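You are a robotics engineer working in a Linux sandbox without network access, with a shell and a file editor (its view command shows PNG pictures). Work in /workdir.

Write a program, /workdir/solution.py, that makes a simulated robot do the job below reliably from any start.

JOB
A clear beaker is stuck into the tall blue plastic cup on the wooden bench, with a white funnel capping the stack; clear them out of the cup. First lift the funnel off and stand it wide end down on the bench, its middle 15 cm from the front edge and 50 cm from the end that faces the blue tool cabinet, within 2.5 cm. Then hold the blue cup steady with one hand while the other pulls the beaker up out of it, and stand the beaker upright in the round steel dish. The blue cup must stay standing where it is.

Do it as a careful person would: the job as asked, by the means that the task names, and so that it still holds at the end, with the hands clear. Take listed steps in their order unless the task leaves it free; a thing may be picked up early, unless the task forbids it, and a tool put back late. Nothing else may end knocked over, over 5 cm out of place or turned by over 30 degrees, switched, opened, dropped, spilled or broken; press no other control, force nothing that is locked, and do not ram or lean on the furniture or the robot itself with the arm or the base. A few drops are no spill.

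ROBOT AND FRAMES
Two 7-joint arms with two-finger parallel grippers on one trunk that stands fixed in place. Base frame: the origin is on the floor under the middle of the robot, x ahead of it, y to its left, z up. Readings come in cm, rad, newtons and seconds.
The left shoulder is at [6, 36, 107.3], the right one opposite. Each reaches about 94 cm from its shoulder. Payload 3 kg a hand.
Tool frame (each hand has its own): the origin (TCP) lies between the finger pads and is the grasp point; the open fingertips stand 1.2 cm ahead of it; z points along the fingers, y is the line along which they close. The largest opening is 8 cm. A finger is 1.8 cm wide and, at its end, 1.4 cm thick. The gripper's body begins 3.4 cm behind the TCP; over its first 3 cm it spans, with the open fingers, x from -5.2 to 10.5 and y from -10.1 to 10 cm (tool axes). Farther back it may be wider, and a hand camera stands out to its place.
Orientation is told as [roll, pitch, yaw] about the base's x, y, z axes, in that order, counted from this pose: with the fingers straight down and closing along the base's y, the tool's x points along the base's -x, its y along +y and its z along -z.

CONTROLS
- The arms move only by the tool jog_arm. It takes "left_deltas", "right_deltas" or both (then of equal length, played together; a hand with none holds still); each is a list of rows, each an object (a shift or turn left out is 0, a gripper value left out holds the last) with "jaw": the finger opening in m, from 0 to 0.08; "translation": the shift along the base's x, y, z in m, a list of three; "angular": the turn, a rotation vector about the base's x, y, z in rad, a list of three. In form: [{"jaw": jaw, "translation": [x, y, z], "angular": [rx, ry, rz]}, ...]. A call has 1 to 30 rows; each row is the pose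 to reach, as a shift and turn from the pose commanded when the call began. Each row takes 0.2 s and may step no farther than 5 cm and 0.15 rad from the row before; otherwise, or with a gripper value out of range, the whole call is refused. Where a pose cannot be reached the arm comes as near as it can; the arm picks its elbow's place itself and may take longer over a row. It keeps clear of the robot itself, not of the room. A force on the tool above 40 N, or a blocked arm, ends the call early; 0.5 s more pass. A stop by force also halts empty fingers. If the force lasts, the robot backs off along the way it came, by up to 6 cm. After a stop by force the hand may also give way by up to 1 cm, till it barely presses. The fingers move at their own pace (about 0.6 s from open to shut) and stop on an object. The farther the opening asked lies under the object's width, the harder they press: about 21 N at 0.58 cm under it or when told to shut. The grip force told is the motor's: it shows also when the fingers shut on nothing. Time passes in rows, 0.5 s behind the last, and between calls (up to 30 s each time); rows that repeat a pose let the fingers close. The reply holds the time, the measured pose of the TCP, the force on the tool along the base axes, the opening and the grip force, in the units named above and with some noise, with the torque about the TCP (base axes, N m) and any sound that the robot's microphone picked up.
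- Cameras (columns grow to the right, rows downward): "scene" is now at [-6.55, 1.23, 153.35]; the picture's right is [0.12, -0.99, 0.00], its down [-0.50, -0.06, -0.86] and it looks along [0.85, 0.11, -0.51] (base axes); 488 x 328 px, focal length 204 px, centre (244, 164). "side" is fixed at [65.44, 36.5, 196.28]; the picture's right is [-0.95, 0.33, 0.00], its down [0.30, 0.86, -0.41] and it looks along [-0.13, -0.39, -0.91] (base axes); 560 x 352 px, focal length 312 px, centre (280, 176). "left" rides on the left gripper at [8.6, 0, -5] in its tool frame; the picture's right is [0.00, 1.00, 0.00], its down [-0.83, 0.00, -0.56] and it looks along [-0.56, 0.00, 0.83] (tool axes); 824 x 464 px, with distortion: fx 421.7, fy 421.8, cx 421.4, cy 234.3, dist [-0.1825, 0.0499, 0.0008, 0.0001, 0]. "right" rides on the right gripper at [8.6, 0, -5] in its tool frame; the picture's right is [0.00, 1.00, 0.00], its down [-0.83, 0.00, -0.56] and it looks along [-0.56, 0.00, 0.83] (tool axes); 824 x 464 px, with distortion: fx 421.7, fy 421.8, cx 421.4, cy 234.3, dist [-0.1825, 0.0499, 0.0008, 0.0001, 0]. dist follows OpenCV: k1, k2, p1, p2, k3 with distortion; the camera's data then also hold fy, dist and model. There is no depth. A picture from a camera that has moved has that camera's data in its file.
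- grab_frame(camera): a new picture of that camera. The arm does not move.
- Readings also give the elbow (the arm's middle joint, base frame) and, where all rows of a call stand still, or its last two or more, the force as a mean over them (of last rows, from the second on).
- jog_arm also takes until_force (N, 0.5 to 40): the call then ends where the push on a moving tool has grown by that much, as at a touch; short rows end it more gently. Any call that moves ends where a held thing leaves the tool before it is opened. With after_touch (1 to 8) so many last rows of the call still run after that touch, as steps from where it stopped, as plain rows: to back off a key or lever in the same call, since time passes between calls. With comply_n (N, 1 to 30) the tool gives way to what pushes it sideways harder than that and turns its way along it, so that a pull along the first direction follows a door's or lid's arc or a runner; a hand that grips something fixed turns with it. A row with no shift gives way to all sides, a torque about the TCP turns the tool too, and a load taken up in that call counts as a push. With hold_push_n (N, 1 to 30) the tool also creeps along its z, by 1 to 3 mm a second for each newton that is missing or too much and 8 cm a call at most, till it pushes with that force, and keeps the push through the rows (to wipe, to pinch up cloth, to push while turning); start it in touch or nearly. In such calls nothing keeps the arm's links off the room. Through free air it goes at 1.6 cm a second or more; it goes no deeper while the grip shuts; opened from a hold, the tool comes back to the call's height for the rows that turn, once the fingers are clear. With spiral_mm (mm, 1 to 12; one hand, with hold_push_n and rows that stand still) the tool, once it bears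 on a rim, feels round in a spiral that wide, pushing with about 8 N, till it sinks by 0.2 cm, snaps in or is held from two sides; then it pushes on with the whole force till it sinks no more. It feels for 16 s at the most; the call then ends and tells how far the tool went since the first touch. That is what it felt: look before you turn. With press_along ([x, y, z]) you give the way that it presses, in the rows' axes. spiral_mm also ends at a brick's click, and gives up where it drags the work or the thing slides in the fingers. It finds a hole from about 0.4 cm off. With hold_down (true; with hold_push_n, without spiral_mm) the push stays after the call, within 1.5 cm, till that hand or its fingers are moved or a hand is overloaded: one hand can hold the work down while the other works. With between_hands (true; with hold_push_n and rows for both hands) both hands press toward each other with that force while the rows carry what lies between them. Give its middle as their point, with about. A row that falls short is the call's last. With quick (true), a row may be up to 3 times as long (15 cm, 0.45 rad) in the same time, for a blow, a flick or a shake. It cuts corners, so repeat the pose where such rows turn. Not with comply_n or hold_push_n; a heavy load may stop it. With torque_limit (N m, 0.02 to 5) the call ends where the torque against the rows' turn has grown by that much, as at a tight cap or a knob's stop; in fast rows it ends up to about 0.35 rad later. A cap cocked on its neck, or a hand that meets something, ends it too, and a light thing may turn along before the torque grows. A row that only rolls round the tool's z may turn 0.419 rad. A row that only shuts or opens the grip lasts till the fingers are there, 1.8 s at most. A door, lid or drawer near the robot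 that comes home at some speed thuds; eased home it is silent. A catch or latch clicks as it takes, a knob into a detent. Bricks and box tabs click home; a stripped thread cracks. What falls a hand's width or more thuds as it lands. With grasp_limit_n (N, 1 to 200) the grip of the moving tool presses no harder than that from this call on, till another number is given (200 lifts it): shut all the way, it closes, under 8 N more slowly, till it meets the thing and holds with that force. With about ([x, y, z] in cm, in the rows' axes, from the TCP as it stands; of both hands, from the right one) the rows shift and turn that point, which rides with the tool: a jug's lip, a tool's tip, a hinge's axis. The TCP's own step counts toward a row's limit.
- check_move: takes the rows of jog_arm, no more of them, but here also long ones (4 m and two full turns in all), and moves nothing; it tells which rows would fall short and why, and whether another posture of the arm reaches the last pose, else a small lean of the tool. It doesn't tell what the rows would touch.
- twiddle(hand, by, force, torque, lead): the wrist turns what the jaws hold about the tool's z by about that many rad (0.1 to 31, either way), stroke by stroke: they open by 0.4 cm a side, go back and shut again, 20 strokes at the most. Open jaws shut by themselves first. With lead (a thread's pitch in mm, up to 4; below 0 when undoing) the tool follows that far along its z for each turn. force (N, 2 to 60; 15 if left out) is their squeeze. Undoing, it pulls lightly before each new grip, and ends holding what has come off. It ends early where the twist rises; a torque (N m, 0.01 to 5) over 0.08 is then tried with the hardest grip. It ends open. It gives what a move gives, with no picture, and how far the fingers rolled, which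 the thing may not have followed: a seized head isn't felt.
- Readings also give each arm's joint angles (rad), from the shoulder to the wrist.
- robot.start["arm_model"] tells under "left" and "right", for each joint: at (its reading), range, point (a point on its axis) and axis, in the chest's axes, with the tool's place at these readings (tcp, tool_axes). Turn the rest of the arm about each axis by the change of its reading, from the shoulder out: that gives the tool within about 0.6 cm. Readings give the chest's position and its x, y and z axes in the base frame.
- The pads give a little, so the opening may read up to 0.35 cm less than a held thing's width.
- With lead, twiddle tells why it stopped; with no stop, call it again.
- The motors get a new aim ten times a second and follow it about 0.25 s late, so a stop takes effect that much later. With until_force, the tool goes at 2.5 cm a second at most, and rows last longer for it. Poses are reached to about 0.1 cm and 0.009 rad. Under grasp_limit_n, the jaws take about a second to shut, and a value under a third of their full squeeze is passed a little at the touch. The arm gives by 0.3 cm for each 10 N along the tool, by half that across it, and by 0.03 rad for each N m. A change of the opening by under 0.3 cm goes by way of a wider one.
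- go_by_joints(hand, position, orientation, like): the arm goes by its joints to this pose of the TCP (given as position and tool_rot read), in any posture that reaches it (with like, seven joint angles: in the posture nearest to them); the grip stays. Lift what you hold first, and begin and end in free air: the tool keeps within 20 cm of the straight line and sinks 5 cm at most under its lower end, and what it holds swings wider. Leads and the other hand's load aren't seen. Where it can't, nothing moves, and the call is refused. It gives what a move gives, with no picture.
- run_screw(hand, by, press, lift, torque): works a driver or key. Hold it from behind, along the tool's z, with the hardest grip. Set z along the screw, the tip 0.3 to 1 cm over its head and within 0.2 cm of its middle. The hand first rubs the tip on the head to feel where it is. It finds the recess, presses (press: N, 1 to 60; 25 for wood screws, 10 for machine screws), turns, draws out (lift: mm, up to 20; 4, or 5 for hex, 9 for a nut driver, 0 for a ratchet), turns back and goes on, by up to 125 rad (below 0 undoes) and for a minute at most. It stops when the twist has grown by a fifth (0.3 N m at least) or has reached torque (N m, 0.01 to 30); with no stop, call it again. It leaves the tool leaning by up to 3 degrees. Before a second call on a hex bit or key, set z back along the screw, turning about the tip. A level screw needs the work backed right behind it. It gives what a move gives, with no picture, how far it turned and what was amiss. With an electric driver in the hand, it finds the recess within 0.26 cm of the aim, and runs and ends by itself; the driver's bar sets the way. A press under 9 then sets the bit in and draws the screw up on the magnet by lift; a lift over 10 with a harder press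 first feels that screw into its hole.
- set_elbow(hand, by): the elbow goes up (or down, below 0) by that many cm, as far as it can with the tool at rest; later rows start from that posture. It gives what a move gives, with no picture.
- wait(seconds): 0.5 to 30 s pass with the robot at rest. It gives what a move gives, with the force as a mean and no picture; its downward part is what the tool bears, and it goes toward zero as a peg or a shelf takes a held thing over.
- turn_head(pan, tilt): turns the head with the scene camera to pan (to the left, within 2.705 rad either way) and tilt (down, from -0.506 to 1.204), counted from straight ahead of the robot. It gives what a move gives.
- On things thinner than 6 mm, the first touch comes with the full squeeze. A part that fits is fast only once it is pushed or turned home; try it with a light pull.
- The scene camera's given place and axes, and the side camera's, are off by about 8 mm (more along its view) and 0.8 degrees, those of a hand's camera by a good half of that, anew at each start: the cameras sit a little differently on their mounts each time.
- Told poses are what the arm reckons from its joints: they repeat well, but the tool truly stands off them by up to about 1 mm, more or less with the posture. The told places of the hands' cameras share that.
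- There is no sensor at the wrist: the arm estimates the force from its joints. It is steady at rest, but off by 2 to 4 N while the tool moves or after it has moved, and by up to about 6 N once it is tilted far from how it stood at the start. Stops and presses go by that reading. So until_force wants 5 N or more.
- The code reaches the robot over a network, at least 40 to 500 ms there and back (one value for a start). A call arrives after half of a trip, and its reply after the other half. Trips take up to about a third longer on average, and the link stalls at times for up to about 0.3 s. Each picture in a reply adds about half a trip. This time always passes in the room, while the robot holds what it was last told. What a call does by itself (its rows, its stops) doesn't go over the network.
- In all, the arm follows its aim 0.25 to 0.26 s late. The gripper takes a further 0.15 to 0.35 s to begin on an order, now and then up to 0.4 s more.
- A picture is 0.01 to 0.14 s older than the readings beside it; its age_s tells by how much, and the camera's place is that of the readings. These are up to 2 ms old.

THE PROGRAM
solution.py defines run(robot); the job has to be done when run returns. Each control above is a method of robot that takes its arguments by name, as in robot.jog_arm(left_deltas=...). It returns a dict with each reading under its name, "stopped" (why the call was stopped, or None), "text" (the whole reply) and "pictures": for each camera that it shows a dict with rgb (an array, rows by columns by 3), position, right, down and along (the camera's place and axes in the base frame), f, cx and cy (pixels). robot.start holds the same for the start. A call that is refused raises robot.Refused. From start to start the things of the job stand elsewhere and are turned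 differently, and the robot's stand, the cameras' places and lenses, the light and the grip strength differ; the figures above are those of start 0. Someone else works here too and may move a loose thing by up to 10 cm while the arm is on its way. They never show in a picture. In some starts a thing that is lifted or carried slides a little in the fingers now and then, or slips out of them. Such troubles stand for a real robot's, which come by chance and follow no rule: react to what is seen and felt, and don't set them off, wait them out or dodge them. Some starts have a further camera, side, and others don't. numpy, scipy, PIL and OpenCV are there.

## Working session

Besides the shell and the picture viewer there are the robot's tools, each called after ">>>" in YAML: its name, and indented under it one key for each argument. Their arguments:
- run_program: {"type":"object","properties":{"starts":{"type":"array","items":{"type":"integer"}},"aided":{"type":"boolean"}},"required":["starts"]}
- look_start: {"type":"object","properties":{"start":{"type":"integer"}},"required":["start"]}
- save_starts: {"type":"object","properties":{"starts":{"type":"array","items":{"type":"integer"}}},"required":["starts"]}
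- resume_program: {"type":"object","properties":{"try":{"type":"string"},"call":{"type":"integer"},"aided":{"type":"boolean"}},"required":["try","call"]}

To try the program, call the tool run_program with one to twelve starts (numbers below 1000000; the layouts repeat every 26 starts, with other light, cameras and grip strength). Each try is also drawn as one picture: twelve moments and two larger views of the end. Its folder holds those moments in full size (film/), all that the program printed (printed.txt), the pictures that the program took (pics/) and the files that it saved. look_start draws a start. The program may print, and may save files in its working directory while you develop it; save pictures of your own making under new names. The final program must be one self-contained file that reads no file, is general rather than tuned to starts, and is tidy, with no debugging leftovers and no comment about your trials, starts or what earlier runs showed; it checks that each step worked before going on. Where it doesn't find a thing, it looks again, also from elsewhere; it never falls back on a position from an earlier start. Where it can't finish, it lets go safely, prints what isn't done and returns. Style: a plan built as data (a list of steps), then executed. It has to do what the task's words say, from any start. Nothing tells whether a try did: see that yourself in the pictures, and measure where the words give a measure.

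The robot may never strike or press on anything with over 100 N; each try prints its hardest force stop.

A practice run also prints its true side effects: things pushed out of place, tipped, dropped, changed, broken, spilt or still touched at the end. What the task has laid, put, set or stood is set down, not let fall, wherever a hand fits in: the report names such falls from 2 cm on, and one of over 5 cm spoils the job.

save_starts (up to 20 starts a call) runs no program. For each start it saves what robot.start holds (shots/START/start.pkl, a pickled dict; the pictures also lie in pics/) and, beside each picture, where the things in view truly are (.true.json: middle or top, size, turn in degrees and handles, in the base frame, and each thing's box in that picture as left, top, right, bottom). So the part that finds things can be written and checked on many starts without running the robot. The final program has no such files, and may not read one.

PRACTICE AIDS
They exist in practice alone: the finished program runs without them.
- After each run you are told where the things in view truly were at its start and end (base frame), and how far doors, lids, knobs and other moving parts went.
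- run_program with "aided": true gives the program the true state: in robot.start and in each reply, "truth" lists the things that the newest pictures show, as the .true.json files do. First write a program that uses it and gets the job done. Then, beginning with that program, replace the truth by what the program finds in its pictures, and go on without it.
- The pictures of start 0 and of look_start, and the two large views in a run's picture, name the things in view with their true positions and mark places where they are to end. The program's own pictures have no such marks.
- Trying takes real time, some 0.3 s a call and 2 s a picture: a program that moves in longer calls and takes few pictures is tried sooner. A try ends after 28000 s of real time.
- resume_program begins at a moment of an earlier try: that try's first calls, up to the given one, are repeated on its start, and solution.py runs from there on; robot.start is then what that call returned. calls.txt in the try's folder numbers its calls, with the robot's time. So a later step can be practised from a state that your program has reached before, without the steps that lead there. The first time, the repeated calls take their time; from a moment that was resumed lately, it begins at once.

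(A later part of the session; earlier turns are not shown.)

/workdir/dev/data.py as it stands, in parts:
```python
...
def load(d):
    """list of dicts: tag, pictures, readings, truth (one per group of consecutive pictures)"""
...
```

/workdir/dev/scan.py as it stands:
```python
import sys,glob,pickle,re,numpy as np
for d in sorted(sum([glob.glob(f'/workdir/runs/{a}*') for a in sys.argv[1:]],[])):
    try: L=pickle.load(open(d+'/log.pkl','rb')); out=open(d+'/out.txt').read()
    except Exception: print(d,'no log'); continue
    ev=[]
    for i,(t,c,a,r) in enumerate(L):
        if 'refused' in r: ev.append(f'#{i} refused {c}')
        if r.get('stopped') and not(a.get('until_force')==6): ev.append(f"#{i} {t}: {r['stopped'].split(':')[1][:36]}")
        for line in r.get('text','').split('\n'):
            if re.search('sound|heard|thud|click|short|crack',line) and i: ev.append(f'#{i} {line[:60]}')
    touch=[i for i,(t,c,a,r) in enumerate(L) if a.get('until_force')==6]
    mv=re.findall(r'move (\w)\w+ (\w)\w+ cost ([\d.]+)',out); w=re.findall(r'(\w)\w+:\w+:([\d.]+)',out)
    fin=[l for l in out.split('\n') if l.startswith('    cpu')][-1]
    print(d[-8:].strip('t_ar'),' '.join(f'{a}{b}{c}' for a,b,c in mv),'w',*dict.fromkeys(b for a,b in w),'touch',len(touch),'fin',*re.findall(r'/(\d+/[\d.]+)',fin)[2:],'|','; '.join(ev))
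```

>>> run_program:
  starts: [130,131,132,133,134,135,136,137,138,139,140,141]

```text
start 130: the program ran to its end; ended at 129 s after 71 calls; force stops 0; side effects: none; picture: runs/023_start130/film.png
truly, at the start (base frame, cm): funnel middle [73.4, -8.9, 115.2], turned -110.0 degrees; side bench top top [81.5, 0.0, 90.0], turned -90.0 degrees; water cup middle [73.7, -7.9, 97.5], turned -110.0 degrees; lab beaker middle [73.8, -7.8, 107.3], turned -110.0 degrees; steel dish middle [59.9, 27.4, 93.0], turned -77.0 degrees
truly, at the end (base frame, cm): funnel middle [63.8, -26.4, 96.2], turned -110.0 degrees; side bench top top [81.5, 0.0, 90.0], turned -90.0 degrees; water cup middle [73.7, -7.9, 97.5], turned -110.0 degrees; lab beaker middle [60.2, 27.6, 95.1], turned -104.0 degrees; steel dish middle [59.9, 27.4, 93.0], turned -77.0 degrees
truly, parts that move: spray bottle trigger turns from 0 (shut) to 20 (open) degrees: -0 at the start, -0 to -0 on the way, -0 at the end; right side bench drawer slides from 0 (shut) to 415 (open) mm: 0 at the start, 0 to 0 on the way, 0 at the end; torch switch slides from 0 (shut) to 10 (open) mm: 0 at the start, 0 to 0 on the way, 0 at the end; left side bench drawer slides from 0 (shut) to 415 (open) mm: 0 at the start, 0 to 0 on the way, 0 at the end
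Done: the funnel stands on its place and the beaker in the dish.

start 131: the program ran to its end; ended at 142 s after 70 calls; force stops 0; side effects: none; picture: runs/023_start131/film.png
truly, at the start (base frame, cm): funnel middle [56.3, 10.9, 115.2], turned 19.0 degrees; side bench top top [81.5, 0.0, 90.0], turned -90.0 degrees; water cup middle [55.3, 10.6, 97.5], turned 19.0 degrees; lab beaker middle [55.1, 10.5, 107.3], turned 19.0 degrees; steel dish middle [66.1, 26.3, 93.0], turned -70.0 degrees
truly, at the end (base frame, cm): funnel middle [65.0, -24.7, 96.2], turned 19.0 degrees; side bench top top [81.5, 0.0, 90.0], turned -90.0 degrees; water cup middle [55.3, 10.6, 97.5], turned 19.0 degrees; lab beaker middle [66.0, 26.3, 95.1], turned 19.0 degrees; steel dish middle [66.1, 26.3, 93.0], turned -70.0 degrees
truly, parts that move: right side bench drawer slides from 0 (shut) to 415 (open) mm: 0 at the start, 0 to 0 on the way, 0 at the end; torch switch slides from 0 (shut) to 10 (open) mm: 0 at the start, 0 to 0 on the way, 0 at the end; left side bench drawer slides from 0 (shut) to 415 (open) mm: 0 at the start, 0 to 0 on the way, 0 at the end
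Done: the funnel stands on its place and the beaker in the dish.

start 132: the program ran to its end; ended at 156 s after 73 calls; force stops 0; side effects: none; picture: runs/023_start132/film.png
truly, at the start (base frame, cm): funnel middle [87.9, 5.4, 115.2], turned -137.0 degrees; side bench top top [81.5, -5.0, 90.0], turned -90.0 degrees; water cup middle [88.6, 6.1, 97.5], turned -137.0 degrees; lab beaker middle [88.7, 6.2, 107.3], turned -137.0 degrees; steel dish middle [73.8, 38.9, 93.0], turned -28.0 degrees
truly, at the end (base frame, cm): funnel middle [63.4, -30.5, 96.2], turned -138.0 degrees; side bench top top [81.5, -5.0, 90.0], turned -90.0 degrees; water cup middle [88.0, 6.1, 97.5], turned -142.0 degrees; lab beaker middle [74.0, 39.0, 95.1], turned -145.0 degrees; steel dish middle [73.8, 38.9, 93.0], turned -28.0 degrees
truly, parts that move: spray bottle trigger turns from 0 (shut) to 20 (open) degrees: -0 at the start, -0 to -0 on the way, -0 at the end; right side bench drawer slides from 0 (shut) to 415 (open) mm: 0 at the start, 0 to 0 on the way, 0 at the end; torch switch slides from 0 (shut) to 10 (open) mm: 0 at the start, 0 to 0 on the way, 0 at the end; left side bench drawer slides from 0 (shut) to 415 (open) mm: 0 at the start, 0 to 0 on the way, 0 at the end
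Done: the funnel stands on its place and the beaker in the dish.

start 133: the program ran to its end; ended at 137 s after 71 calls; force stops 0; side effects: none; picture: runs/023_start133/film.png
truly, at the start (base frame, cm): funnel middle [85.6, 10.8, 115.2], turned 24.0 degrees; side bench top top [86.5, -5.0, 90.0], turned -90.0 degrees; water cup middle [84.7, 10.4, 97.5], turned 24.0 degrees; lab beaker middle [84.5, 10.3, 107.3], turned 24.0 degrees; steel dish middle [59.7, 24.2, 93.0], turned -171.0 degrees
truly, at the end (base frame, cm): funnel middle [69.9, -30.5, 96.2], turned -11.0 degrees; side bench top top [86.5, -5.0, 90.0], turned -90.0 degrees; water cup middle [84.7, 10.4, 97.5], turned 24.0 degrees; lab beaker middle [59.6, 24.1, 95.1], turned 24.0 degrees; steel dish middle [59.7, 24.2, 93.0], turned -171.0 degrees
truly, parts that move: spray bottle trigger turns from 0 (shut) to 20 (open) degrees: -0 at the start, -0 to -0 on the way, -0 at the end; right side bench drawer slides from 0 (shut) to 415 (open) mm: 0 at the start, 0 to 0 on the way, 0 at the end; torch switch slides from 0 (shut) to 10 (open) mm: 0 at the start, 0 to 0 on the way, 0 at the end; left side bench drawer slides from 0 (shut) to 415 (open) mm: 0 at the start, 0 to 0 on the way, 0 at the end
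Done: the funnel stands on its place and the beaker in the dish.

start 134: the program ran to its end; ended at 130 s after 72 calls; force stops 0; side effects: none; picture: runs/023_start134/film.png
truly, at the start (base frame, cm): funnel middle [65.9, -15.0, 115.2], turned -125.0 degrees; side bench top top [81.5, -5.0, 90.0], turned -90.0 degrees; water cup middle [66.5, -14.2, 97.5], turned -125.0 degrees; lab beaker middle [66.6, -14.1, 107.3], turned -125.0 degrees; steel dish middle [73.9, 39.0, 93.0], turned -7.0 degrees
truly, at the end (base frame, cm): funnel middle [63.5, -30.9, 96.2], turned -125.0 degrees; side bench top top [81.5, -5.0, 90.0], turned -90.0 degrees; water cup middle [66.5, -14.2, 97.5], turned -124.0 degrees; lab beaker middle [74.0, 39.1, 95.1], turned -102.0 degrees; steel dish middle [73.9, 39.0, 93.0], turned -7.0 degrees
truly, parts that move: spray bottle trigger turns from 0 (shut) to 20 (open) degrees: -0 at the start, -0 to -0 on the way, -0 at the end; right side bench drawer slides from 0 (shut) to 415 (open) mm: 0 at the start, 0 to 0 on the way, 0 at the end; torch switch slides from 0 (shut) to 10 (open) mm: 0 at the start, 0 to 0 on the way, 0 at the end; left side bench drawer slides from 0 (shut) to 415 (open) mm: 0 at the start, 0 to 0 on the way, 0 at the end
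Done: the funnel stands on its place and the beaker in the dish.

start 135: the program ran to its end; ended at 132 s after 70 calls; force stops 0; side effects: none; picture: runs/023_start135/film.png
truly, at the start (base frame, cm): funnel middle [80.5, 0.8, 115.2], turned -93.0 degrees; side bench top top [81.5, 0.0, 90.0], turned -90.0 degrees; water cup middle [80.6, 1.8, 97.5], turned -93.0 degrees; lab beaker middle [80.6, 2.0, 107.3], turned -93.0 degrees; steel dish middle [63.5, 0.1, 93.0], turned -40.0 degrees
truly, at the end (base frame, cm): funnel middle [64.0, -26.1, 96.2], turned -94.0 degrees; side bench top top [81.5, 0.0, 90.0], turned -90.0 degrees; water cup middle [80.6, 1.8, 97.5], turned -93.0 degrees; lab beaker middle [63.5, 0.3, 95.1], turned -93.0 degrees; steel dish middle [63.5, 0.1, 93.0], turned -40.0 degrees
truly, parts that move: spray bottle trigger turns from 0 (shut) to 20 (open) degrees: -0 at the start, -0 to -0 on the way, -0 at the end; right side bench drawer slides from 0 (shut) to 415 (open) mm: 0 at the start, 0 to 0 on the way, 0 at the end; torch switch slides from 0 (shut) to 10 (open) mm: 0 at the start, 0 to 0 on the way, 0 at the end; left side bench drawer slides from 0 (shut) to 415 (open) mm: 0 at the start, 0 to 0 on the way, 0 at the end
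Done: the funnel stands on its place and the beaker in the dish.

start 136: the program ran to its end; ended at 132 s after 73 calls; force stops 0; side effects: none; picture: runs/023_start136/film.png
truly, at the start (base frame, cm): funnel middle [83.1, -19.5, 115.2], turned -66.0 degrees; side bench top top [81.5, 0.0, 90.0], turned -90.0 degrees; water cup middle [82.7, -18.6, 97.5], turned -66.0 degrees; lab beaker middle [82.6, -18.4, 107.3], turned -66.0 degrees; steel dish middle [75.5, 3.5, 93.0], turned 137.0 degrees
truly, at the end (base frame, cm): funnel middle [64.7, -25.8, 96.2], turned -66.0 degrees; side bench top top [81.5, 0.0, 90.0], turned -90.0 degrees; water cup middle [82.6, -18.7, 97.5], turned -66.0 degrees; lab beaker middle [75.4, 3.7, 95.1], turned -66.0 degrees; steel dish middle [75.5, 3.5, 93.0], turned 137.0 degrees
truly, parts that move: spray bottle trigger turns from 0 (shut) to 20 (open) degrees: -0 at the start, -0 to -0 on the way, -0 at the end; right side bench drawer slides from 0 (shut) to 415 (open) mm: 0 at the start, 0 to 0 on the way, 0 at the end; torch switch slides from 0 (shut) to 10 (open) mm: 0 at the start, 0 to 0 on the way, 0 at the end; left side bench drawer slides from 0 (shut) to 415 (open) mm: 0 at the start, 0 to 0 on the way, 0 at the end
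Done: the funnel stands on its place and the beaker in the dish.

start 137: the program ran to its end; ended at 152 s after 69 calls; force stops 0; side effects: none; picture: runs/023_start137/film.png
truly, at the start (base frame, cm): funnel middle [52.4, 24.4, 115.2], turned -170.0 degrees; side bench top top [81.5, 0.0, 90.0], turned -90.0 degrees; water cup middle [53.4, 24.6, 97.5], turned -170.0 degrees; lab beaker middle [53.6, 24.6, 107.3], turned -170.0 degrees; steel dish middle [58.8, 55.8, 93.0], turned 47.0 degrees
truly, at the end (base frame, cm): funnel middle [63.1, -25.0, 96.2], turned -170.0 degrees; side bench top top [81.5, 0.0, 90.0], turned -90.0 degrees; water cup middle [53.4, 24.6, 97.5], turned -170.0 degrees; lab beaker middle [58.7, 55.3, 95.1], turned 168.0 degrees; steel dish middle [58.8, 55.8, 93.0], turned 47.0 degrees
truly, parts that move: right side bench drawer slides from 0 (shut) to 415 (open) mm: 0 at the start, 0 to 0 on the way, 0 at the end; torch switch slides from 0 (shut) to 10 (open) mm: 0 at the start, 0 to 0 on the way, 0 at the end; spray bottle trigger turns from 0 (shut) to 20 (open) degrees: -0 at the start, -0 to -0 on the way, -0 at the end; left side bench drawer slides from 0 (shut) to 415 (open) mm: 0 at the start, 0 to 0 on the way, 0 at the end
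Done: the funnel stands on its place and the beaker in the dish.

start 138: the program ran to its end; ended at 135 s after 71 calls; force stops 0; side effects: none; picture: runs/023_start138/film.png
truly, at the start (base frame, cm): funnel middle [74.2, -6.5, 115.2], turned -59.0 degrees; side bench top top [81.5, -5.0, 90.0], turned -90.0 degrees; water cup middle [73.7, -5.6, 97.5], turned -59.0 degrees; lab beaker middle [73.6, -5.5, 107.3], turned -59.0 degrees; steel dish middle [69.7, 28.0, 93.0], turned -36.0 degrees
truly, at the end (base frame, cm): funnel middle [64.8, -31.3, 96.2], turned -59.0 degrees; side bench top top [81.5, -5.0, 90.0], turned -90.0 degrees; water cup middle [73.7, -5.6, 97.5], turned -59.0 degrees; lab beaker middle [69.8, 28.1, 95.1], turned -59.0 degrees; steel dish middle [69.7, 28.0, 93.0], turned -36.0 degrees
truly, parts that move: right side bench drawer slides from 0 (shut) to 415 (open) mm: 0 at the start, 0 to 0 on the way, 0 at the end; torch switch slides from 0 (shut) to 10 (open) mm: 0 at the start, 0 to 0 on the way, 0 at the end; left side bench drawer slides from 0 (shut) to 415 (open) mm: 0 at the start, 0 to 0 on the way, 0 at the end
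Done: the funnel stands on its place and the beaker in the dish.

start 139: the program ran to its end; ended at 140 s after 71 calls; force stops 0; side effects: none; picture: runs/023_start139/film.png
truly, at the start (base frame, cm): funnel middle [72.4, -11.7, 115.2], turned -90.0 degrees; side bench top top [81.5, 0.0, 90.0], turned -90.0 degrees; water cup middle [72.4, -10.7, 97.5], turned -90.0 degrees; lab beaker middle [72.4, -10.6, 107.3], turned -90.0 degrees; steel dish middle [84.4, 50.8, 93.0], turned -141.0 degrees
truly, at the end (base frame, cm): funnel middle [64.1, -25.9, 96.2], turned -90.0 degrees; side bench top top [81.5, 0.0, 90.0], turned -90.0 degrees; water cup middle [72.4, -10.7, 97.5], turned -90.0 degrees; lab beaker middle [84.4, 50.7, 95.1], turned -73.0 degrees; steel dish middle [84.4, 50.8, 93.0], turned -141.0 degrees
truly, parts that move: spray bottle trigger turns from 0 (shut) to 20 (open) degrees: -0 at the start, -0 to -0 on the way, -0 at the end; right side bench drawer slides from 0 (shut) to 415 (open) mm: 0 at the start, 0 to 0 on the way, 0 at the end; torch switch slides from 0 (shut) to 10 (open) mm: 0 at the start, 0 to 0 on the way, 0 at the end; left side bench drawer slides from 0 (shut) to 415 (open) mm: 0 at the start, 0 to 0 on the way, 0 at the end
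Done: the funnel stands on its place and the beaker in the dish.

start 140: the program ran to its end; ended at 153 s after 71 calls; force stops 0; side effects: none; picture: runs/023_start140/film.png
truly, at the start (base frame, cm): funnel middle [75.2, 2.5, 115.2], turned -22.0 degrees; side bench top top [86.5, 0.0, 90.0], turned -90.0 degrees; water cup middle [74.3, 2.9, 97.5], turned -22.0 degrees; lab beaker middle [74.1, 2.9, 107.3], turned -22.0 degrees; steel dish middle [79.6, 57.8, 93.0], turned 136.0 degrees
truly, at the end (base frame, cm): funnel middle [69.9, -25.6, 96.2], turned -21.0 degrees; side bench top top [86.5, 0.0, 90.0], turned -90.0 degrees; water cup middle [74.3, 2.9, 97.5], turned -21.0 degrees; lab beaker middle [79.5, 57.8, 95.1], turned -10.0 degrees; steel dish middle [79.6, 57.8, 93.0], turned 136.0 degrees
truly, parts that move: spray bottle trigger turns from 0 (shut) to 20 (open) degrees: -0 at the start, -0 to -0 on the way, -0 at the end; right side bench drawer slides from 0 (shut) to 415 (open) mm: 0 at the start, 0 to 0 on the way, 0 at the end; torch switch slides from 0 (shut) to 10 (open) mm: 0 at the start, 0 to 0 on the way, 0 at the end; left side bench drawer slides from 0 (shut) to 415 (open) mm: 0 at the start, 0 to 0 on the way, 0 at the end
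Done: the funnel stands on its place and the beaker in the dish.

start 141: the program ran to its end; ended at 180 s after 84 calls; force stops 0; side effects: none; picture: runs/023_start141/film.png
truly, at the start (base frame, cm): funnel middle [70.4, 14.5, 115.2], turned -61.0 degrees; side bench top top [81.5, -5.0, 90.0], turned -90.0 degrees; water cup middle [69.9, 15.4, 97.5], turned -61.0 degrees; lab beaker middle [69.8, 15.6, 107.3], turned -61.0 degrees; steel dish middle [77.0, 49.5, 93.0], turned -117.0 degrees
truly, at the end (base frame, cm): funnel middle [64.2, -31.1, 96.2], turned -93.0 degrees; side bench top top [81.5, -5.0, 90.0], turned -90.0 degrees; water cup middle [69.9, 15.4, 97.5], turned -61.0 degrees; lab beaker middle [77.1, 49.7, 95.1], turned -55.0 degrees; steel dish middle [77.0, 49.5, 93.0], turned -117.0 degrees
truly, parts that move: left side bench drawer slides from 0 (shut) to 415 (open) mm: 0 at the start, 0 to 0 on the way, 0 at the end; right side bench drawer slides from 0 (shut) to 415 (open) mm: 0 at the start, 0 to 0 on the way, 0 at the end; torch switch slides from 0 (shut) to 10 (open) mm: 0 at the start, 0 to 0 on the way, 0 at the end; spray bottle trigger turns from 0 (shut) to 20 (open) degrees: -0 at the start, -0 to -0 on the way, -0 at the end
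Could not stand the funnel on its place: the funnel has left the fingers.
Done: the funnel stands on its place and the beaker in the dish.
```

```bash
cd /workdir && python dev/scan.py 023_ && cat runs/023_start141/out.txt | cut -c1-230 | head -40
```

```text
start130 fr0.51 cl1.67 br0.66 w 1.64 7.12 6.84 touch 2 fin 0/0.85 1/0.67 | 
start131 fr0.49 cr1.44 bl0.48 w 1.64 7.16 7.02 touch 2 fin 0/0.80 1/0.67 | 
start132 fl0.88 cr3.36 bl1.18 w 1.63 7.0 touch 2 fin 0/0.87 2/0.52 | 
start133 fl0.85 cr2.54 bl1.28 w 1.63 7.33 6.83 touch 2 fin 0/0.86 0/0.70 | 
start134 fr0.47 cr1.88 bl0.70 w 1.62 7.16 7.32 touch 2 fin 0/0.88 1/0.57 | #31 refused go_by_joints
start135 fl0.61 cl3.18 br1.06 w 1.63 7.42 6.88 touch 2 fin 0/0.79 1/0.71 | 
start136 fr0.58 cl4.95 br0.94 w 1.62 7.37 6.81 touch 3 fin 0/0.85 1/0.60 | 
start137 fl0.55 cr1.81 bl0.41 w 1.66 7.31 7.16 touch 2 fin 0/0.83 1/0.66 | 
start138 fr0.52 cr1.93 bl0.70 w 1.6 7.1 7.02 touch 2 fin 0/0.84 2/0.48 | 
start139 fr0.49 cr2.14 bl0.73 w 1.66 7.03 6.91 touch 2 fin 0/0.81 2/0.51 | 
start140 fr0.57 cr1.75 bl0.61 w 1.65 7.17 6.96 touch 2 fin 0/0.78 2/0.64 | 
start141 fl0.60 fr0.36 cr1.60 bl0.54 w 1.63 1.61 7.18 6.82 touch 2 fin 0/0.79 1/0.69 | #19 stand the funnel on its place:  the held thing left the tool; the c
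#0 find the things t=0.0
    cpu 3.6 cup[69.91 15.47 89.96]/0/0.81 dish[77.   49.56 90.11]/0/0.91 funnel[ 69.85  15.66 109.04]/2/0.79 beaker[ 69.91  15.47 102.46]/0/0.00 
    [  0.    49.19 114.33 -80.17  70.15  90.03   3.78] [ 64.21 -30.11  90.03]
#7 grip the funnel t=8.5
    move funnel left cost 0.60 {'dip': 46.3, 'heading': 21.9, 'camera': 1.0, 'turn': -52.2}
    cpu 4.0 cup[69.91 15.47 89.96]/0/0.81 dish[77.   49.56 90.11]/0/0.91 funnel[ 69.81  15.58 109.06]/2/0.89 beaker[ 69.91  15.47 102.46]/0/0.00 funnel:left:1.63
#16 lift the funnel off t=32.2
    cpu 0.1 cup[69.91 15.47 89.96]/0/0.81 dish[77.   49.56 90.11]/0/0.91 funnel[ 69.81  15.58 114.56]/2/0.00 beaker[ 69.91  15.47 102.46]/0/0.00 funnel:left:1.63
#17 stand the funnel on its place t=35.4
    stop#19 stopped in row 24 (left hand): the held thing left the tool; the commanded pose is now the measured one
    SETBACK the funnel has left the fingers
    cpu 0.3 cup[69.91 15.47 89.96]/0/0.81 dish[77.   49.56 90.11]/0/0.91 funnel[ 64.32 -28.65  93.53]/0/0.00 beaker[ 69.91  15.47 102.46]/0/0.00 
#19 let go safely t=43.6
    cpu 0.0 cup[69.91 15.47 89.96]/0/0.81 dish[77.   49.56 90.11]/0/0.91 funnel[ 64.32 -28.65  93.53]/0/0.00 beaker[ 69.91  15.47 102.46]/0/0.00 
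#21 find the things t=48.2
    cpu 2.1 cup[69.99 15.43 89.97]/0/0.96 dish[77.13 49.58 90.08]/0/0.95 funnel[ 65.19 -23.11  90.06]/0/0.78 beaker[ 69.99  15.43 102.54]/0/0.00 
    [  0.    49.19 114.33 -80.17  70.15  90.03   3.78] [ 64.21 -30.11  90.03]
#28 grip the funnel t=56.8
    move funnel right cost 0.36 {'dip': 57.7, 'heading': 101.3, 'camera': 0.6, 'turn': -1.5}
    cpu 2.2 cup[69.99 15.43 89.97]/0/0.96 dish[77.13 49.58 90.08]/0/0.95 funnel[ 64.99 -23.18  90.01]/0/0.75 beaker[ 69.99  15.43 102.54]/0/0.00 funnel:right:1.61
#34 lift the funnel off t=74.9
    cpu 0.1 cup[69.99 15.43 89.97]/0/0.96 dish[77.13 49.58 90.08]/0/0.95 funnel[ 64.99 -23.18  92.53]/0/0.00 beaker[ 69.99  15.43 102.54]/0/0.00 funnel:right:1.61
#35 stand the funnel on its place t=76.8
    stop#37 stopped in row 9 (right hand): the force on the tool changed by as much as was asked; the commanded pose now l
    cpu 0.2 cup[69.99 15.43 89.97]/0/0.96 dish[77.13 49.58 90.08]/0/0.95 funnel[ 64.22 -30.06  90.02]/0/0.00 beaker[ 69.99  15.43 102.54]/0/0.00 
#39 confirm the funnel's place t=86.1
    cpu 2.7 cup[69.96 15.47 89.96]/0/0.96 dish[77.1  49.58 90.06]/0/0.93 funnel[ 64.43 -30.05  90.01]/0/0.81 beaker[ 69.96  15.47 102.53]/0/0.00 
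#45 hold the cup steady t=91.4
    move cup right cost 1.60 {'dip': 0.0, 'height': 7.9, 'spare': 0.1, 'stand_off': 16.0, 'heading': 3.5, 'camera': 0.7}
    cpu 4.8 cup[69.81 15.43 90.05]/0/0.95 dish[77.1  49.58 90.06]/0/0.93 funnel[ 64.43 -30.05  90.01]/0/0.81 beaker[ 69.81  15.43 102.53]/0/0.00 cup:right:7.18
#56 grip the beaker t=121.5
    move beaker left cost 0.54 {'dip': 78.8, 'heading': -14.3, 'camera': -0.7, 'turn': 31.3}
    cpu 1.5 cup[69.81 15.43 90.05]/0/0.95 dish[77.1  49.58 90.06]/0/0.93 funnel[ 64.43 -30.05  90.01]/0/0.81 beaker[ 69.81  15.43 102.53]/0/0.00 cup:right:7.18 beaker:left:6.82
#59 pull the beaker out t=133.1
    cpu 0.1 cup[69.81 15.43 90.05]/0/0.95 dish[77.1  49.58 90.06]/0/0.93 funnel[ 64.43 -30.05  90.01]/0/0.81 beaker[ 69.81  15.43 108.03]/0/0.00 cup:right:7.18 beaker:left:6.82
#60 let go of the cup t=136.2
    cpu 0.2 cup[69.81 15.43 90.05]/0/0.95 dish[77.1  49.58 90.06]/0/0.93 funnel[ 64.43 -30.05  90.01]/0/0.81 beaker[ 69.81  15.43 108.03]/0/0.00 beaker:left:6.82
#66 stand the beaker in the dish t=149.7
    stop#75 stopped in row 9 (left hand): the force on the tool changed by as much as was asked; the commanded pose now li
    cpu 0.4 cup[69.81 15.43 90.05]/0/0.95 dish[77.1  49.58 90.06]/0/0.93 funnel[ 64.43 -30.05  90.01]/0/0.81 beaker[77.12 49.6  90.47]/0/0.00 
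```

View /workdir/runs/023_start141/film.png

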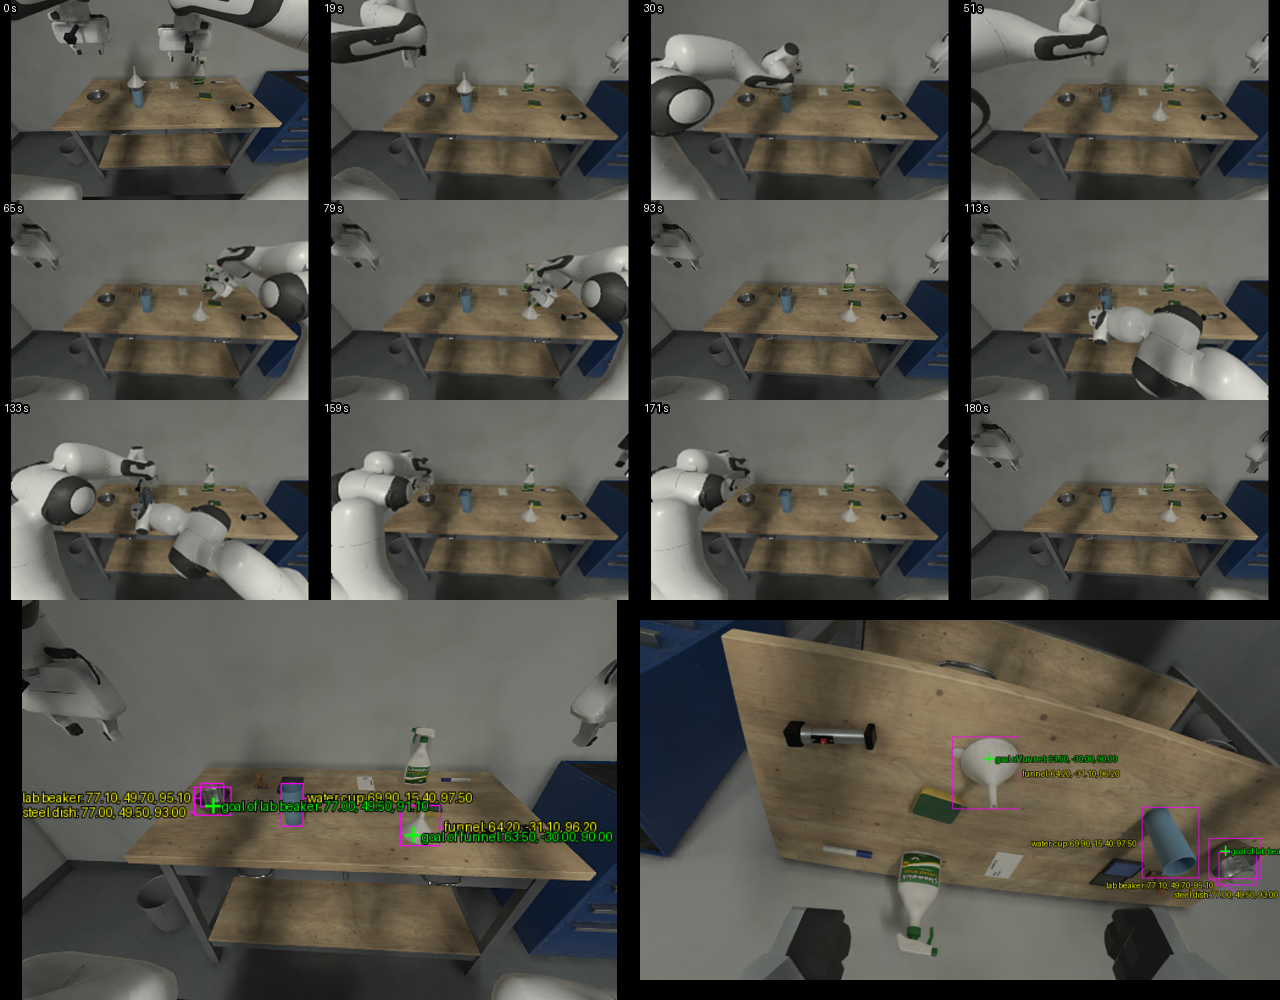

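```bash
cd /workdir && ls -t dev | head -60; cat dev/t32.py; nproc; free -g | head -2; ls shots | tr '\n' ' '
```

```text
fault.py
t44.py
e42.py
t43.py
close.png
t42.py
t41.py
lying3.png
t40.py
t39.py
t38.py
moved.png
t37.py
veil.png
t36.py
t35.py
e41.py
t34.py
t33.py
e40.py
v011_check.py
lying2.png
t32.py
lying.png
t31.py
t30.py
show.py
scan.py
v011.py
t24.py
m1.png
t25.py
t23.py
t22.py
replay.py
v010.py
wrap.py
edit.py
t21.py
t20.py
t19.py
t18.py
t17.py
t16.py
b3_old.py.txt
v1.py
t15.py
t14.py
common.py
t13.py
t12.py
t11.py
t10.py
tones.py
pad.py
m2.png
data.py
e3.py
e4.py
t9.py
import pickle,numpy as np,cv2,sys,glob
sys.path.insert(0,'/workdir/dev'); from replay import *
m=module()
def surveys(d):
    """all survey view sets of a run, set right"""
    r=Fake(d); job=m.Job(r); out=[]
    try: job.survey()
    except End: pass
    L=r.L
    for i,(t,c,a,rep) in enumerate(L):
        if 'refused' in rep: continue
        job.body.readings.update(rep)
        if c=='grab_frame' and a['camera']=='scene' and t.startswith(('find','confirm')):
            out.append((i,t,[job.eyes.view(cam,L[i-2+k][3]['pictures'][cam]) for k,cam in enumerate(m.CAMERAS)]))
    return job,out
if __name__=='__main__':
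  tiles=[]
  for d,p,k in (('runs/014_start14',(70.5,3.5,93.3),-1),('runs/014_start16',(65,18.8,93.3),-1),('runs/012_start4',(56.8,41.6,93.3),-1),(glob.glob('runs/*_start108')[0],(79,-1.8,95),2)):
    job,S=surveys(d); row=[]
    for v in S[k][2]:
        x,y=v.project(np.array(p)).astype(int); r=100 if v.camera!='scene' else 40
        g=np.clip(v.warmth*200,0,255).astype(np.uint8)
        im=cv2.copyMakeBorder(g,400,400,400,400,0)[y+400-r:y+400+r,x+400-r:x+400+r]
        row.append(cv2.resize(im,(250,250),interpolation=cv2.INTER_CUBIC))
    tiles.append(np.vstack(row))
  cv2.imwrite('dev/lying2.png',np.hstack(tiles))
2
               total        used        free      shared  buff/cache   available
Mem:               3           0           3           0           0           3
0 1 10 11 12 13 14 15 16 17 18 19 2 20 21 22 23 24 25 26 27 28 29 3 30 31 4 5 6 7 8 9 
```

```bash
cd /workdir && python - <<'E'
import json,glob
rows=[]
for s in range(26):
    fs=glob.glob(f'shots/{s}/**/*.true.json',recursive=True)
    d={}
    for f in fs:
        j=json.load(open(f))
        items=j if isinstance(j,list) else j.get('things',j)
        for t in items:
            d[t['name']]=t.get('middle',t.get('top'))
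    print(s, d.get('side bench top'), d.get('water cup'), d.get('steel dish'))
E
```

```text
0 [81.5, 0.0, 90.0] None None
1 [81.5, 0.0, 90.0] None None
2 [81.5, -5.0, 90.0] None None
3 [86.5, -5.0, 90.0] None None
4 [81.5, -5.0, 90.0] None None
5 [81.5, 0.0, 90.0] None None
6 [81.5, 0.0, 90.0] None None
7 [81.5, 0.0, 90.0] None None
8 [81.5, -5.0, 90.0] None None
9 [81.5, 0.0, 90.0] None None
10 [86.5, 0.0, 90.0] None None
11 [81.5, -5.0, 90.0] None None
12 [86.5, -5.0, 90.0] None None
13 [86.5, 0.0, 90.0] None None
14 None None None
15 [81.5, 0.0, 90.0] None None
16 [81.5, 0.0, 90.0] None None
17 [86.5, 0.0, 90.0] None None
18 [81.5, 0.0, 90.0] None None
19 [81.5, 0.0, 90.0] None None
20 [81.5, -5.0, 90.0] None None
21 [86.5, -5.0, 90.0] None None
22 [86.5, 0.0, 90.0] None None
23 [81.5, 0.0, 90.0] None None
24 [81.5, -5.0, 90.0] None None
25 [81.5, -5.0, 90.0] None None
```

```bash
cd /workdir && cat dev/replay.py; for f in t20 t21 t22 t23 t24 t25 t30 t31; do echo "--- $f"; head -c 700 dev/$f.py; echo; done; f=$(ls shots/0/*/*.true.json shots/0/*.true.json 2>/dev/null | head -1); echo $f; head -c 900 $f
```

```text
import pickle,sys,importlib.util,numpy as np
np.set_printoptions(precision=2,suppress=True,linewidth=190)
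class End(Exception): pass
def module(path='/workdir/final.py'):
    spec=importlib.util.spec_from_file_location('prog',path); m=importlib.util.module_from_spec(spec); sys.modules['prog']=m; spec.loader.exec_module(m); return m
class Fake:
    class Refused(Exception): pass
    def __init__(s,d,upto=10**9): s.L=pickle.load(open(d+'/log.pkl','rb')); s.start=s.L[0][3]; s.i=0; s.upto=upto
    def __getattr__(s,name):
        def call(**a):
            s.i+=1
            if s.i>s.upto or s.i>=len(s.L): raise End()
            t,c,_,rep=s.L[s.i]
            if c!=name: print('diverged at',s.i,c,name); raise End()
            if 'refused' in rep: raise s.Refused(rep['refused'])
            return rep
        return call
def replay(m,d,upto=10**9):
    r=Fake(d,upto); job=m.Job(r)
    try: m.execute(m.PLAN,job)
    except End: pass
    return job,r
--- t20
exec(open('/workdir/dev/common.py').read())
from t11 import axis_of
ims=[]
for d in RUNS[::2]:
    D,b,m,arms=setup(d); G={g['tag']:g for g in D}; th=G['watch']['truth']
    V=lambda t:list(G[t]['views'].values())
    views=V('watch')+([G['start']['views'][h] for h in HANDS] if len(sys.argv)>1 else [])
    cup=Thing(CUP,axis_of(th,'water cup')); known=cup.posts()+Thing(FUNNEL,cup.at(19)).posts()+Thing(DISH,axis_of(th,'steel dish')).posts()
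    t0=time.time(); P=Clutter(views,b,known); dt=time.time()-t0
    H=P.solid.sum(2)[::-1,::-1]; im=cv2.applyColorMap(np.clip(H*12,0,255).astype('uint8'),cv2.COLORMAP_JET); im[H==0]=40
    im=cv2.resize(im,None,fx=3.4,fy=3.4,interpolation=cv2.INTER_NEAREST
--- t21
exec(open('/workdir/dev/common.py').read())
from t11 import axis_of
SP=np.array([2,2,.25,1e-4,1e-4])
for d in RUNS:
    D,b,m,arms=setup(d); G={g['tag']:g for g in D}; row=[]
    for tag in('dish first','dish look'):
        if tag not in G: continue
        g=G[tag]; true=axis_of(g['truth'],'steel dish'); h=min(HANDS,key=lambda h:g['readings'][h+'_gripper_width']); p,R=pose_of(g['readings'],h)
        bk=axis_of(g['truth'],'lab beaker'); B=np.array([[*bk+UP*z,4.3] for z in(1,4.5,8)])
        V={c:replace(v,blockers=np.vstack([v.blockers,B])) for c,v in g['views'].items()}
        for views in ([v for c,v in V.items() if c!=h],list(V.values()),[V[h]]):
            f=Thing(DISH,true+[.3,.3,0]
--- t22
from replay import *
m=module('/workdir/dev/v010.py'); calls=[]; jr=m.joint_route
def spy(*a): r=jr(*a); calls.append((a,r)); return r
m.joint_route=spy
job,r=replay(m,'/workdir/runs/010_start108',50)
(arm,s,e,room,rng),res=calls[-1]; print(res,s,e,room.clearance(arm,np.array([s,e])))
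print(room.clearance(arm,np.linspace(s,e,20)))
pickle.dump((s,e),open('/tmp/se.pkl','wb'))
for k in range(6):
    rt=jr(arm,s,e,room,np.random.default_rng(k)); print(rt and len(rt))
b=arm.bulk(s); o=room.other_arm; d=np.linalg.norm(b[:,None,:3]-o[:,:3],axis=2)-b[:,None,3]-o[:,3]; print('other',d.min(),np.unravel_index(d.argmin(),d.shape),'mast',[(m.post_distance(b[:,:3],p)-b[:,3]).min() for p in m.MAST],'things
--- t23
from replay import *
import cv2
m=module(); ims=[]
for d in ('010_start113','010_start111'):
    got=[]; rb=m.rough_bench
    m.rough_bench=lambda v:(got.append(v),rb(v))[1]
    job,r=replay(m,'/workdir/runs/'+d,7); m.rough_bench=rb
    views=got[0]; print(job.eyes.casts,rb(views))
    P=np.stack(np.broadcast_arrays(np.arange(140,30,-.7)[:,None],np.arange(100,-100,-.7),90.),-1); row=[]
    for v in views:
        w=m.pick(v.warmth,v.project(P)); im=cv2.applyColorMap(np.clip(w*128+64,0,255).astype('uint8'),cv2.COLORMAP_JET); im[~v.shows(P)]=0; row.append(im)
    ims.append(np.hstack(row))
cv2.imwrite('m1.png',np.vstack(ims))

--- t24
from replay import *
import glob
m=module()
for d in sorted(glob.glob('/workdir/runs/0[01][0-9]_start*')):
    if d.split('/')[-1][:3] in('003','004','008'): continue
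    r=Fake(d)
    if r.L[0][0]!='start': continue
    job=m.Job(r); views=[]
    for t,c,a,rep in r.L[1:]:
        job.body.readings.update({k:v for k,v in rep.items()})
        if c=='grab_frame': views.append(job.eyes.view(a['camera'],rep['pictures'][a['camera']]))
        if len(views)==3: break
    got=[]; rb=m.rough_bench; m.rough_bench=lambda v:(got.append(rb(v)),got[-1])[1]
    b=job.eyes.size_up(views); m.rough_bench=rb; views=job.eyes.set_right(views)
    print(d[-12:],np.array(m.astuple(got[0]))[:5],np.array(m.astuple
--- t25
from replay import *
import cv2
m=module(); d='/workdir/runs/'+sys.argv[1]
r=Fake(d); job=m.Job(r); views=[]
for t,c,a,rep in r.L[1:]:
    job.body.readings.update({k:v for k,v in rep.items()})
    if c=='grab_frame': views.append(job.eyes.view(a['camera'],rep['pictures'][a['camera']]))
    if len(views)==3: break
b=job.eyes.size_up(views); views=job.eyes.set_right(job.eyes.first_views+views); print(b,job.eyes.mounts)
ims=[]
for v in views:
    im=v.picture['rgb'][...,::-1].copy()
    for u in v.project(b.outline()[:,0]): cv2.circle(im,tuple(np.rint(u).astype(int).tolist()),1,(0,0,255),-1)
    ims.append(cv2.resize(im,(824,464))[:300])
P=np.stack(np.broadcast_arrays(np.arange(70,25,-.3)[:,No
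--- t30
import glob,pickle,numpy as np
for d in sorted(glob.glob('runs/009*')+glob.glob('runs/01*')):
    try: L=pickle.load(open(d+'/log.pkl','rb'))
    except Exception: continue
    for i,(t,c,a,r) in enumerate(L):
        if t.startswith('pull') and not L[i-1][0].startswith('pull'):
            h='left' if 'left_deltas' in a else 'right'; o='right' if h=='left' else 'left'; p=L[i-1][3]
            print(d[-6:].strip('t_ar'),f"dw {r[o+'_gripper_width']-p[o+'_gripper_width']:.2f} g{p[o+'_grasp_force']:.0f} bw {r[h+'_gripper_width']-p[h+'_gripper_width']:.2f}",end=' | ')

--- t31
import pickle,numpy as np,cv2,sys
sys.path.insert(0,'/workdir'); import final as m
tiles=[]
for d,p in (('runs/014_start14',(70.5,3.5,93.3)),('runs/014_start16',(65,18.8,93.3)),('runs/012_start4',(56.8,41.6,93.3))):
    L=pickle.load(open(d+'/log.pkl','rb')); row=[]
    for cam in ('left','right','scene'):
        pic=[r['pictures'][cam] for t,c,a,r in L if c=='grab_frame' and a['camera']==cam][-1]
        v=m.View(cam,pic,m.camera_pose(pic),np.zeros((0,4)),None,np.zeros(6),0.)
        x,y=v.project(np.array(p)).astype(int); r=75 if cam!='scene' else 30
        im=cv2.copyMakeBorder(pic['rgb'],400,400,400,400,0)[y+400-r:y+400+r,x+400-r:x+400+r]
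        row.append(cv2.resize(im,(300,300),inte
shots/0/pics/000_left.true.json
{"time_s": 0.0, "things": [{"name": "funnel", "centre": [73.4, -8.9, 115.2], "size": [13.5, 11.5, 12.5], "yaw": -110.0, "tilt": 2, "foot_top_z": [108.8, 121.6], "box": [211, 310, 305, 376]}, {"name": "side bench top", "top": [81.5, 0.0, 90.0], "size": [148.8, 63.8], "yaw": -90.0}, {"name": "water cup", "centre": [73.7, -7.9, 97.5], "size": [7.8, 7.6, 15.0], "yaw": -110.0, "tilt": 0, "foot_top_z": [90.0, 105.0], "box": [245, 245, 315, 330]}, {"name": "lab beaker", "centre": [73.8, -7.8, 107.3], "size": [7.5, 7.1, 9.5], "yaw": -110.0, "tilt": 0, "foot_top_z": [102.5, 112.0], "box": [249, 303, 295, 328]}, {"name": "steel dish", "centre": [59.9, 27.4, 93.0], "size": [14.0, 13.6, 6.0], "yaw": -77.0, "tilt": 0, "foot_top_z": [90.0, 96.0], "box": [462, 160, 560, 249]}]}
```

```bash
cd /workdir && cat > dev/t50.py <<'E'
import json,glob,numpy as np
LAY=[]
for s in range(26):
    d={}
    for f in glob.glob(f'/workdir/shots/{s}/pics/*.true.json'):
        for t in json.load(open(f))['things']: d[t['name']]=t.get('centre',t.get('top'))
    LAY.append((s,d.get('side bench top'),d.get('water cup'),d.get('steel dish')))
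if __name__=='__main__':
    for r in LAY: print(r, None if None in r else round(np.hypot(r[2][0]-r[3][0],r[2][1]-r[3][1]),1))
E
python dev/t50.py
```

```text
(0, [81.5, 0.0, 90.0], [73.7, -7.9, 97.5], [59.9, 27.4, 93.0]) 37.9
(1, [81.5, 0.0, 90.0], [55.3, 10.6, 97.5], [66.1, 26.3, 93.0]) 19.1
(2, [81.5, -5.0, 90.0], [88.6, 6.1, 97.5], [73.8, 38.9, 93.0]) 36.0
(3, [86.5, -5.0, 90.0], [84.7, 10.4, 97.5], [59.7, 24.2, 93.0]) 28.6
(4, [81.5, -5.0, 90.0], [66.5, -14.2, 97.5], [73.9, 39.0, 93.0]) 53.7
(5, [81.5, 0.0, 90.0], [80.6, 1.8, 97.5], [63.5, 0.1, 93.0]) 17.2
(6, [81.5, 0.0, 90.0], [82.7, -18.6, 97.5], [75.5, 3.5, 93.0]) 23.2
(7, [81.5, 0.0, 90.0], [53.4, 24.6, 97.5], [58.8, 55.8, 93.0]) 31.7
(8, [81.5, -5.0, 90.0], [73.7, -5.6, 97.5], [69.7, 28.0, 93.0]) 33.8
(9, [81.5, 0.0, 90.0], [72.4, -10.7, 97.5], [84.4, 50.8, 93.0]) 62.7
(10, [86.5, 0.0, 90.0], [74.3, 2.9, 97.5], [79.6, 57.8, 93.0]) 55.2
(11, [81.5, -5.0, 90.0], [69.9, 15.4, 97.5], [77.0, 49.5, 93.0]) 34.8
(12, [86.5, -5.0, 90.0], [85.2, -7.1, 97.5], [80.8, 43.1, 93.0]) 50.4
(13, [86.5, 0.0, 90.0], [62.6, -9.4, 97.5], [62.3, 21.1, 93.0]) 30.5
(14, None, [75.2, -1.0, 97.5], [61.5, 15.6, 93.0]) None
(15, [81.5, 0.0, 90.0], [74.2, 0.5, 97.5], [64.6, 41.9, 93.0]) 42.5
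(16, [81.5, 0.0, 90.0], [69.3, 2.5, 97.5], [55.1, 33.6, 93.0]) 34.2
(17, [86.5, 0.0, 90.0], [85.7, 10.3, 97.5], [63.3, 44.1, 93.0]) 40.5
(18, [81.5, 0.0, 90.0], [71.3, 19.0, 97.5], [56.3, 34.3, 93.0]) 21.4
(19, [81.5, 0.0, 90.0], [78.7, -3.1, 97.5], [72.4, 33.7, 93.0]) 37.3
(20, [81.5, -5.0, 90.0], [58.8, 17.5, 97.5], [71.4, 39.6, 93.0]) 25.4
(21, [86.5, -5.0, 90.0], [91.6, 4.0, 97.5], [71.3, 32.4, 93.0]) 34.9
(22, [86.5, 0.0, 90.0], [68.4, 13.6, 97.5], [82.3, 39.9, 93.0]) 29.7
(23, [81.5, 0.0, 90.0], [64.2, -13.2, 97.5], [60.1, 17.0, 93.0]) 30.5
(24, [81.5, -5.0, 90.0], [69.2, -8.0, 97.5], [66.6, 31.0, 93.0]) 39.1
(25, [81.5, -5.0, 90.0], [81.1, -10.9, 97.5], [58.2, 28.6, 93.0]) 45.7
```

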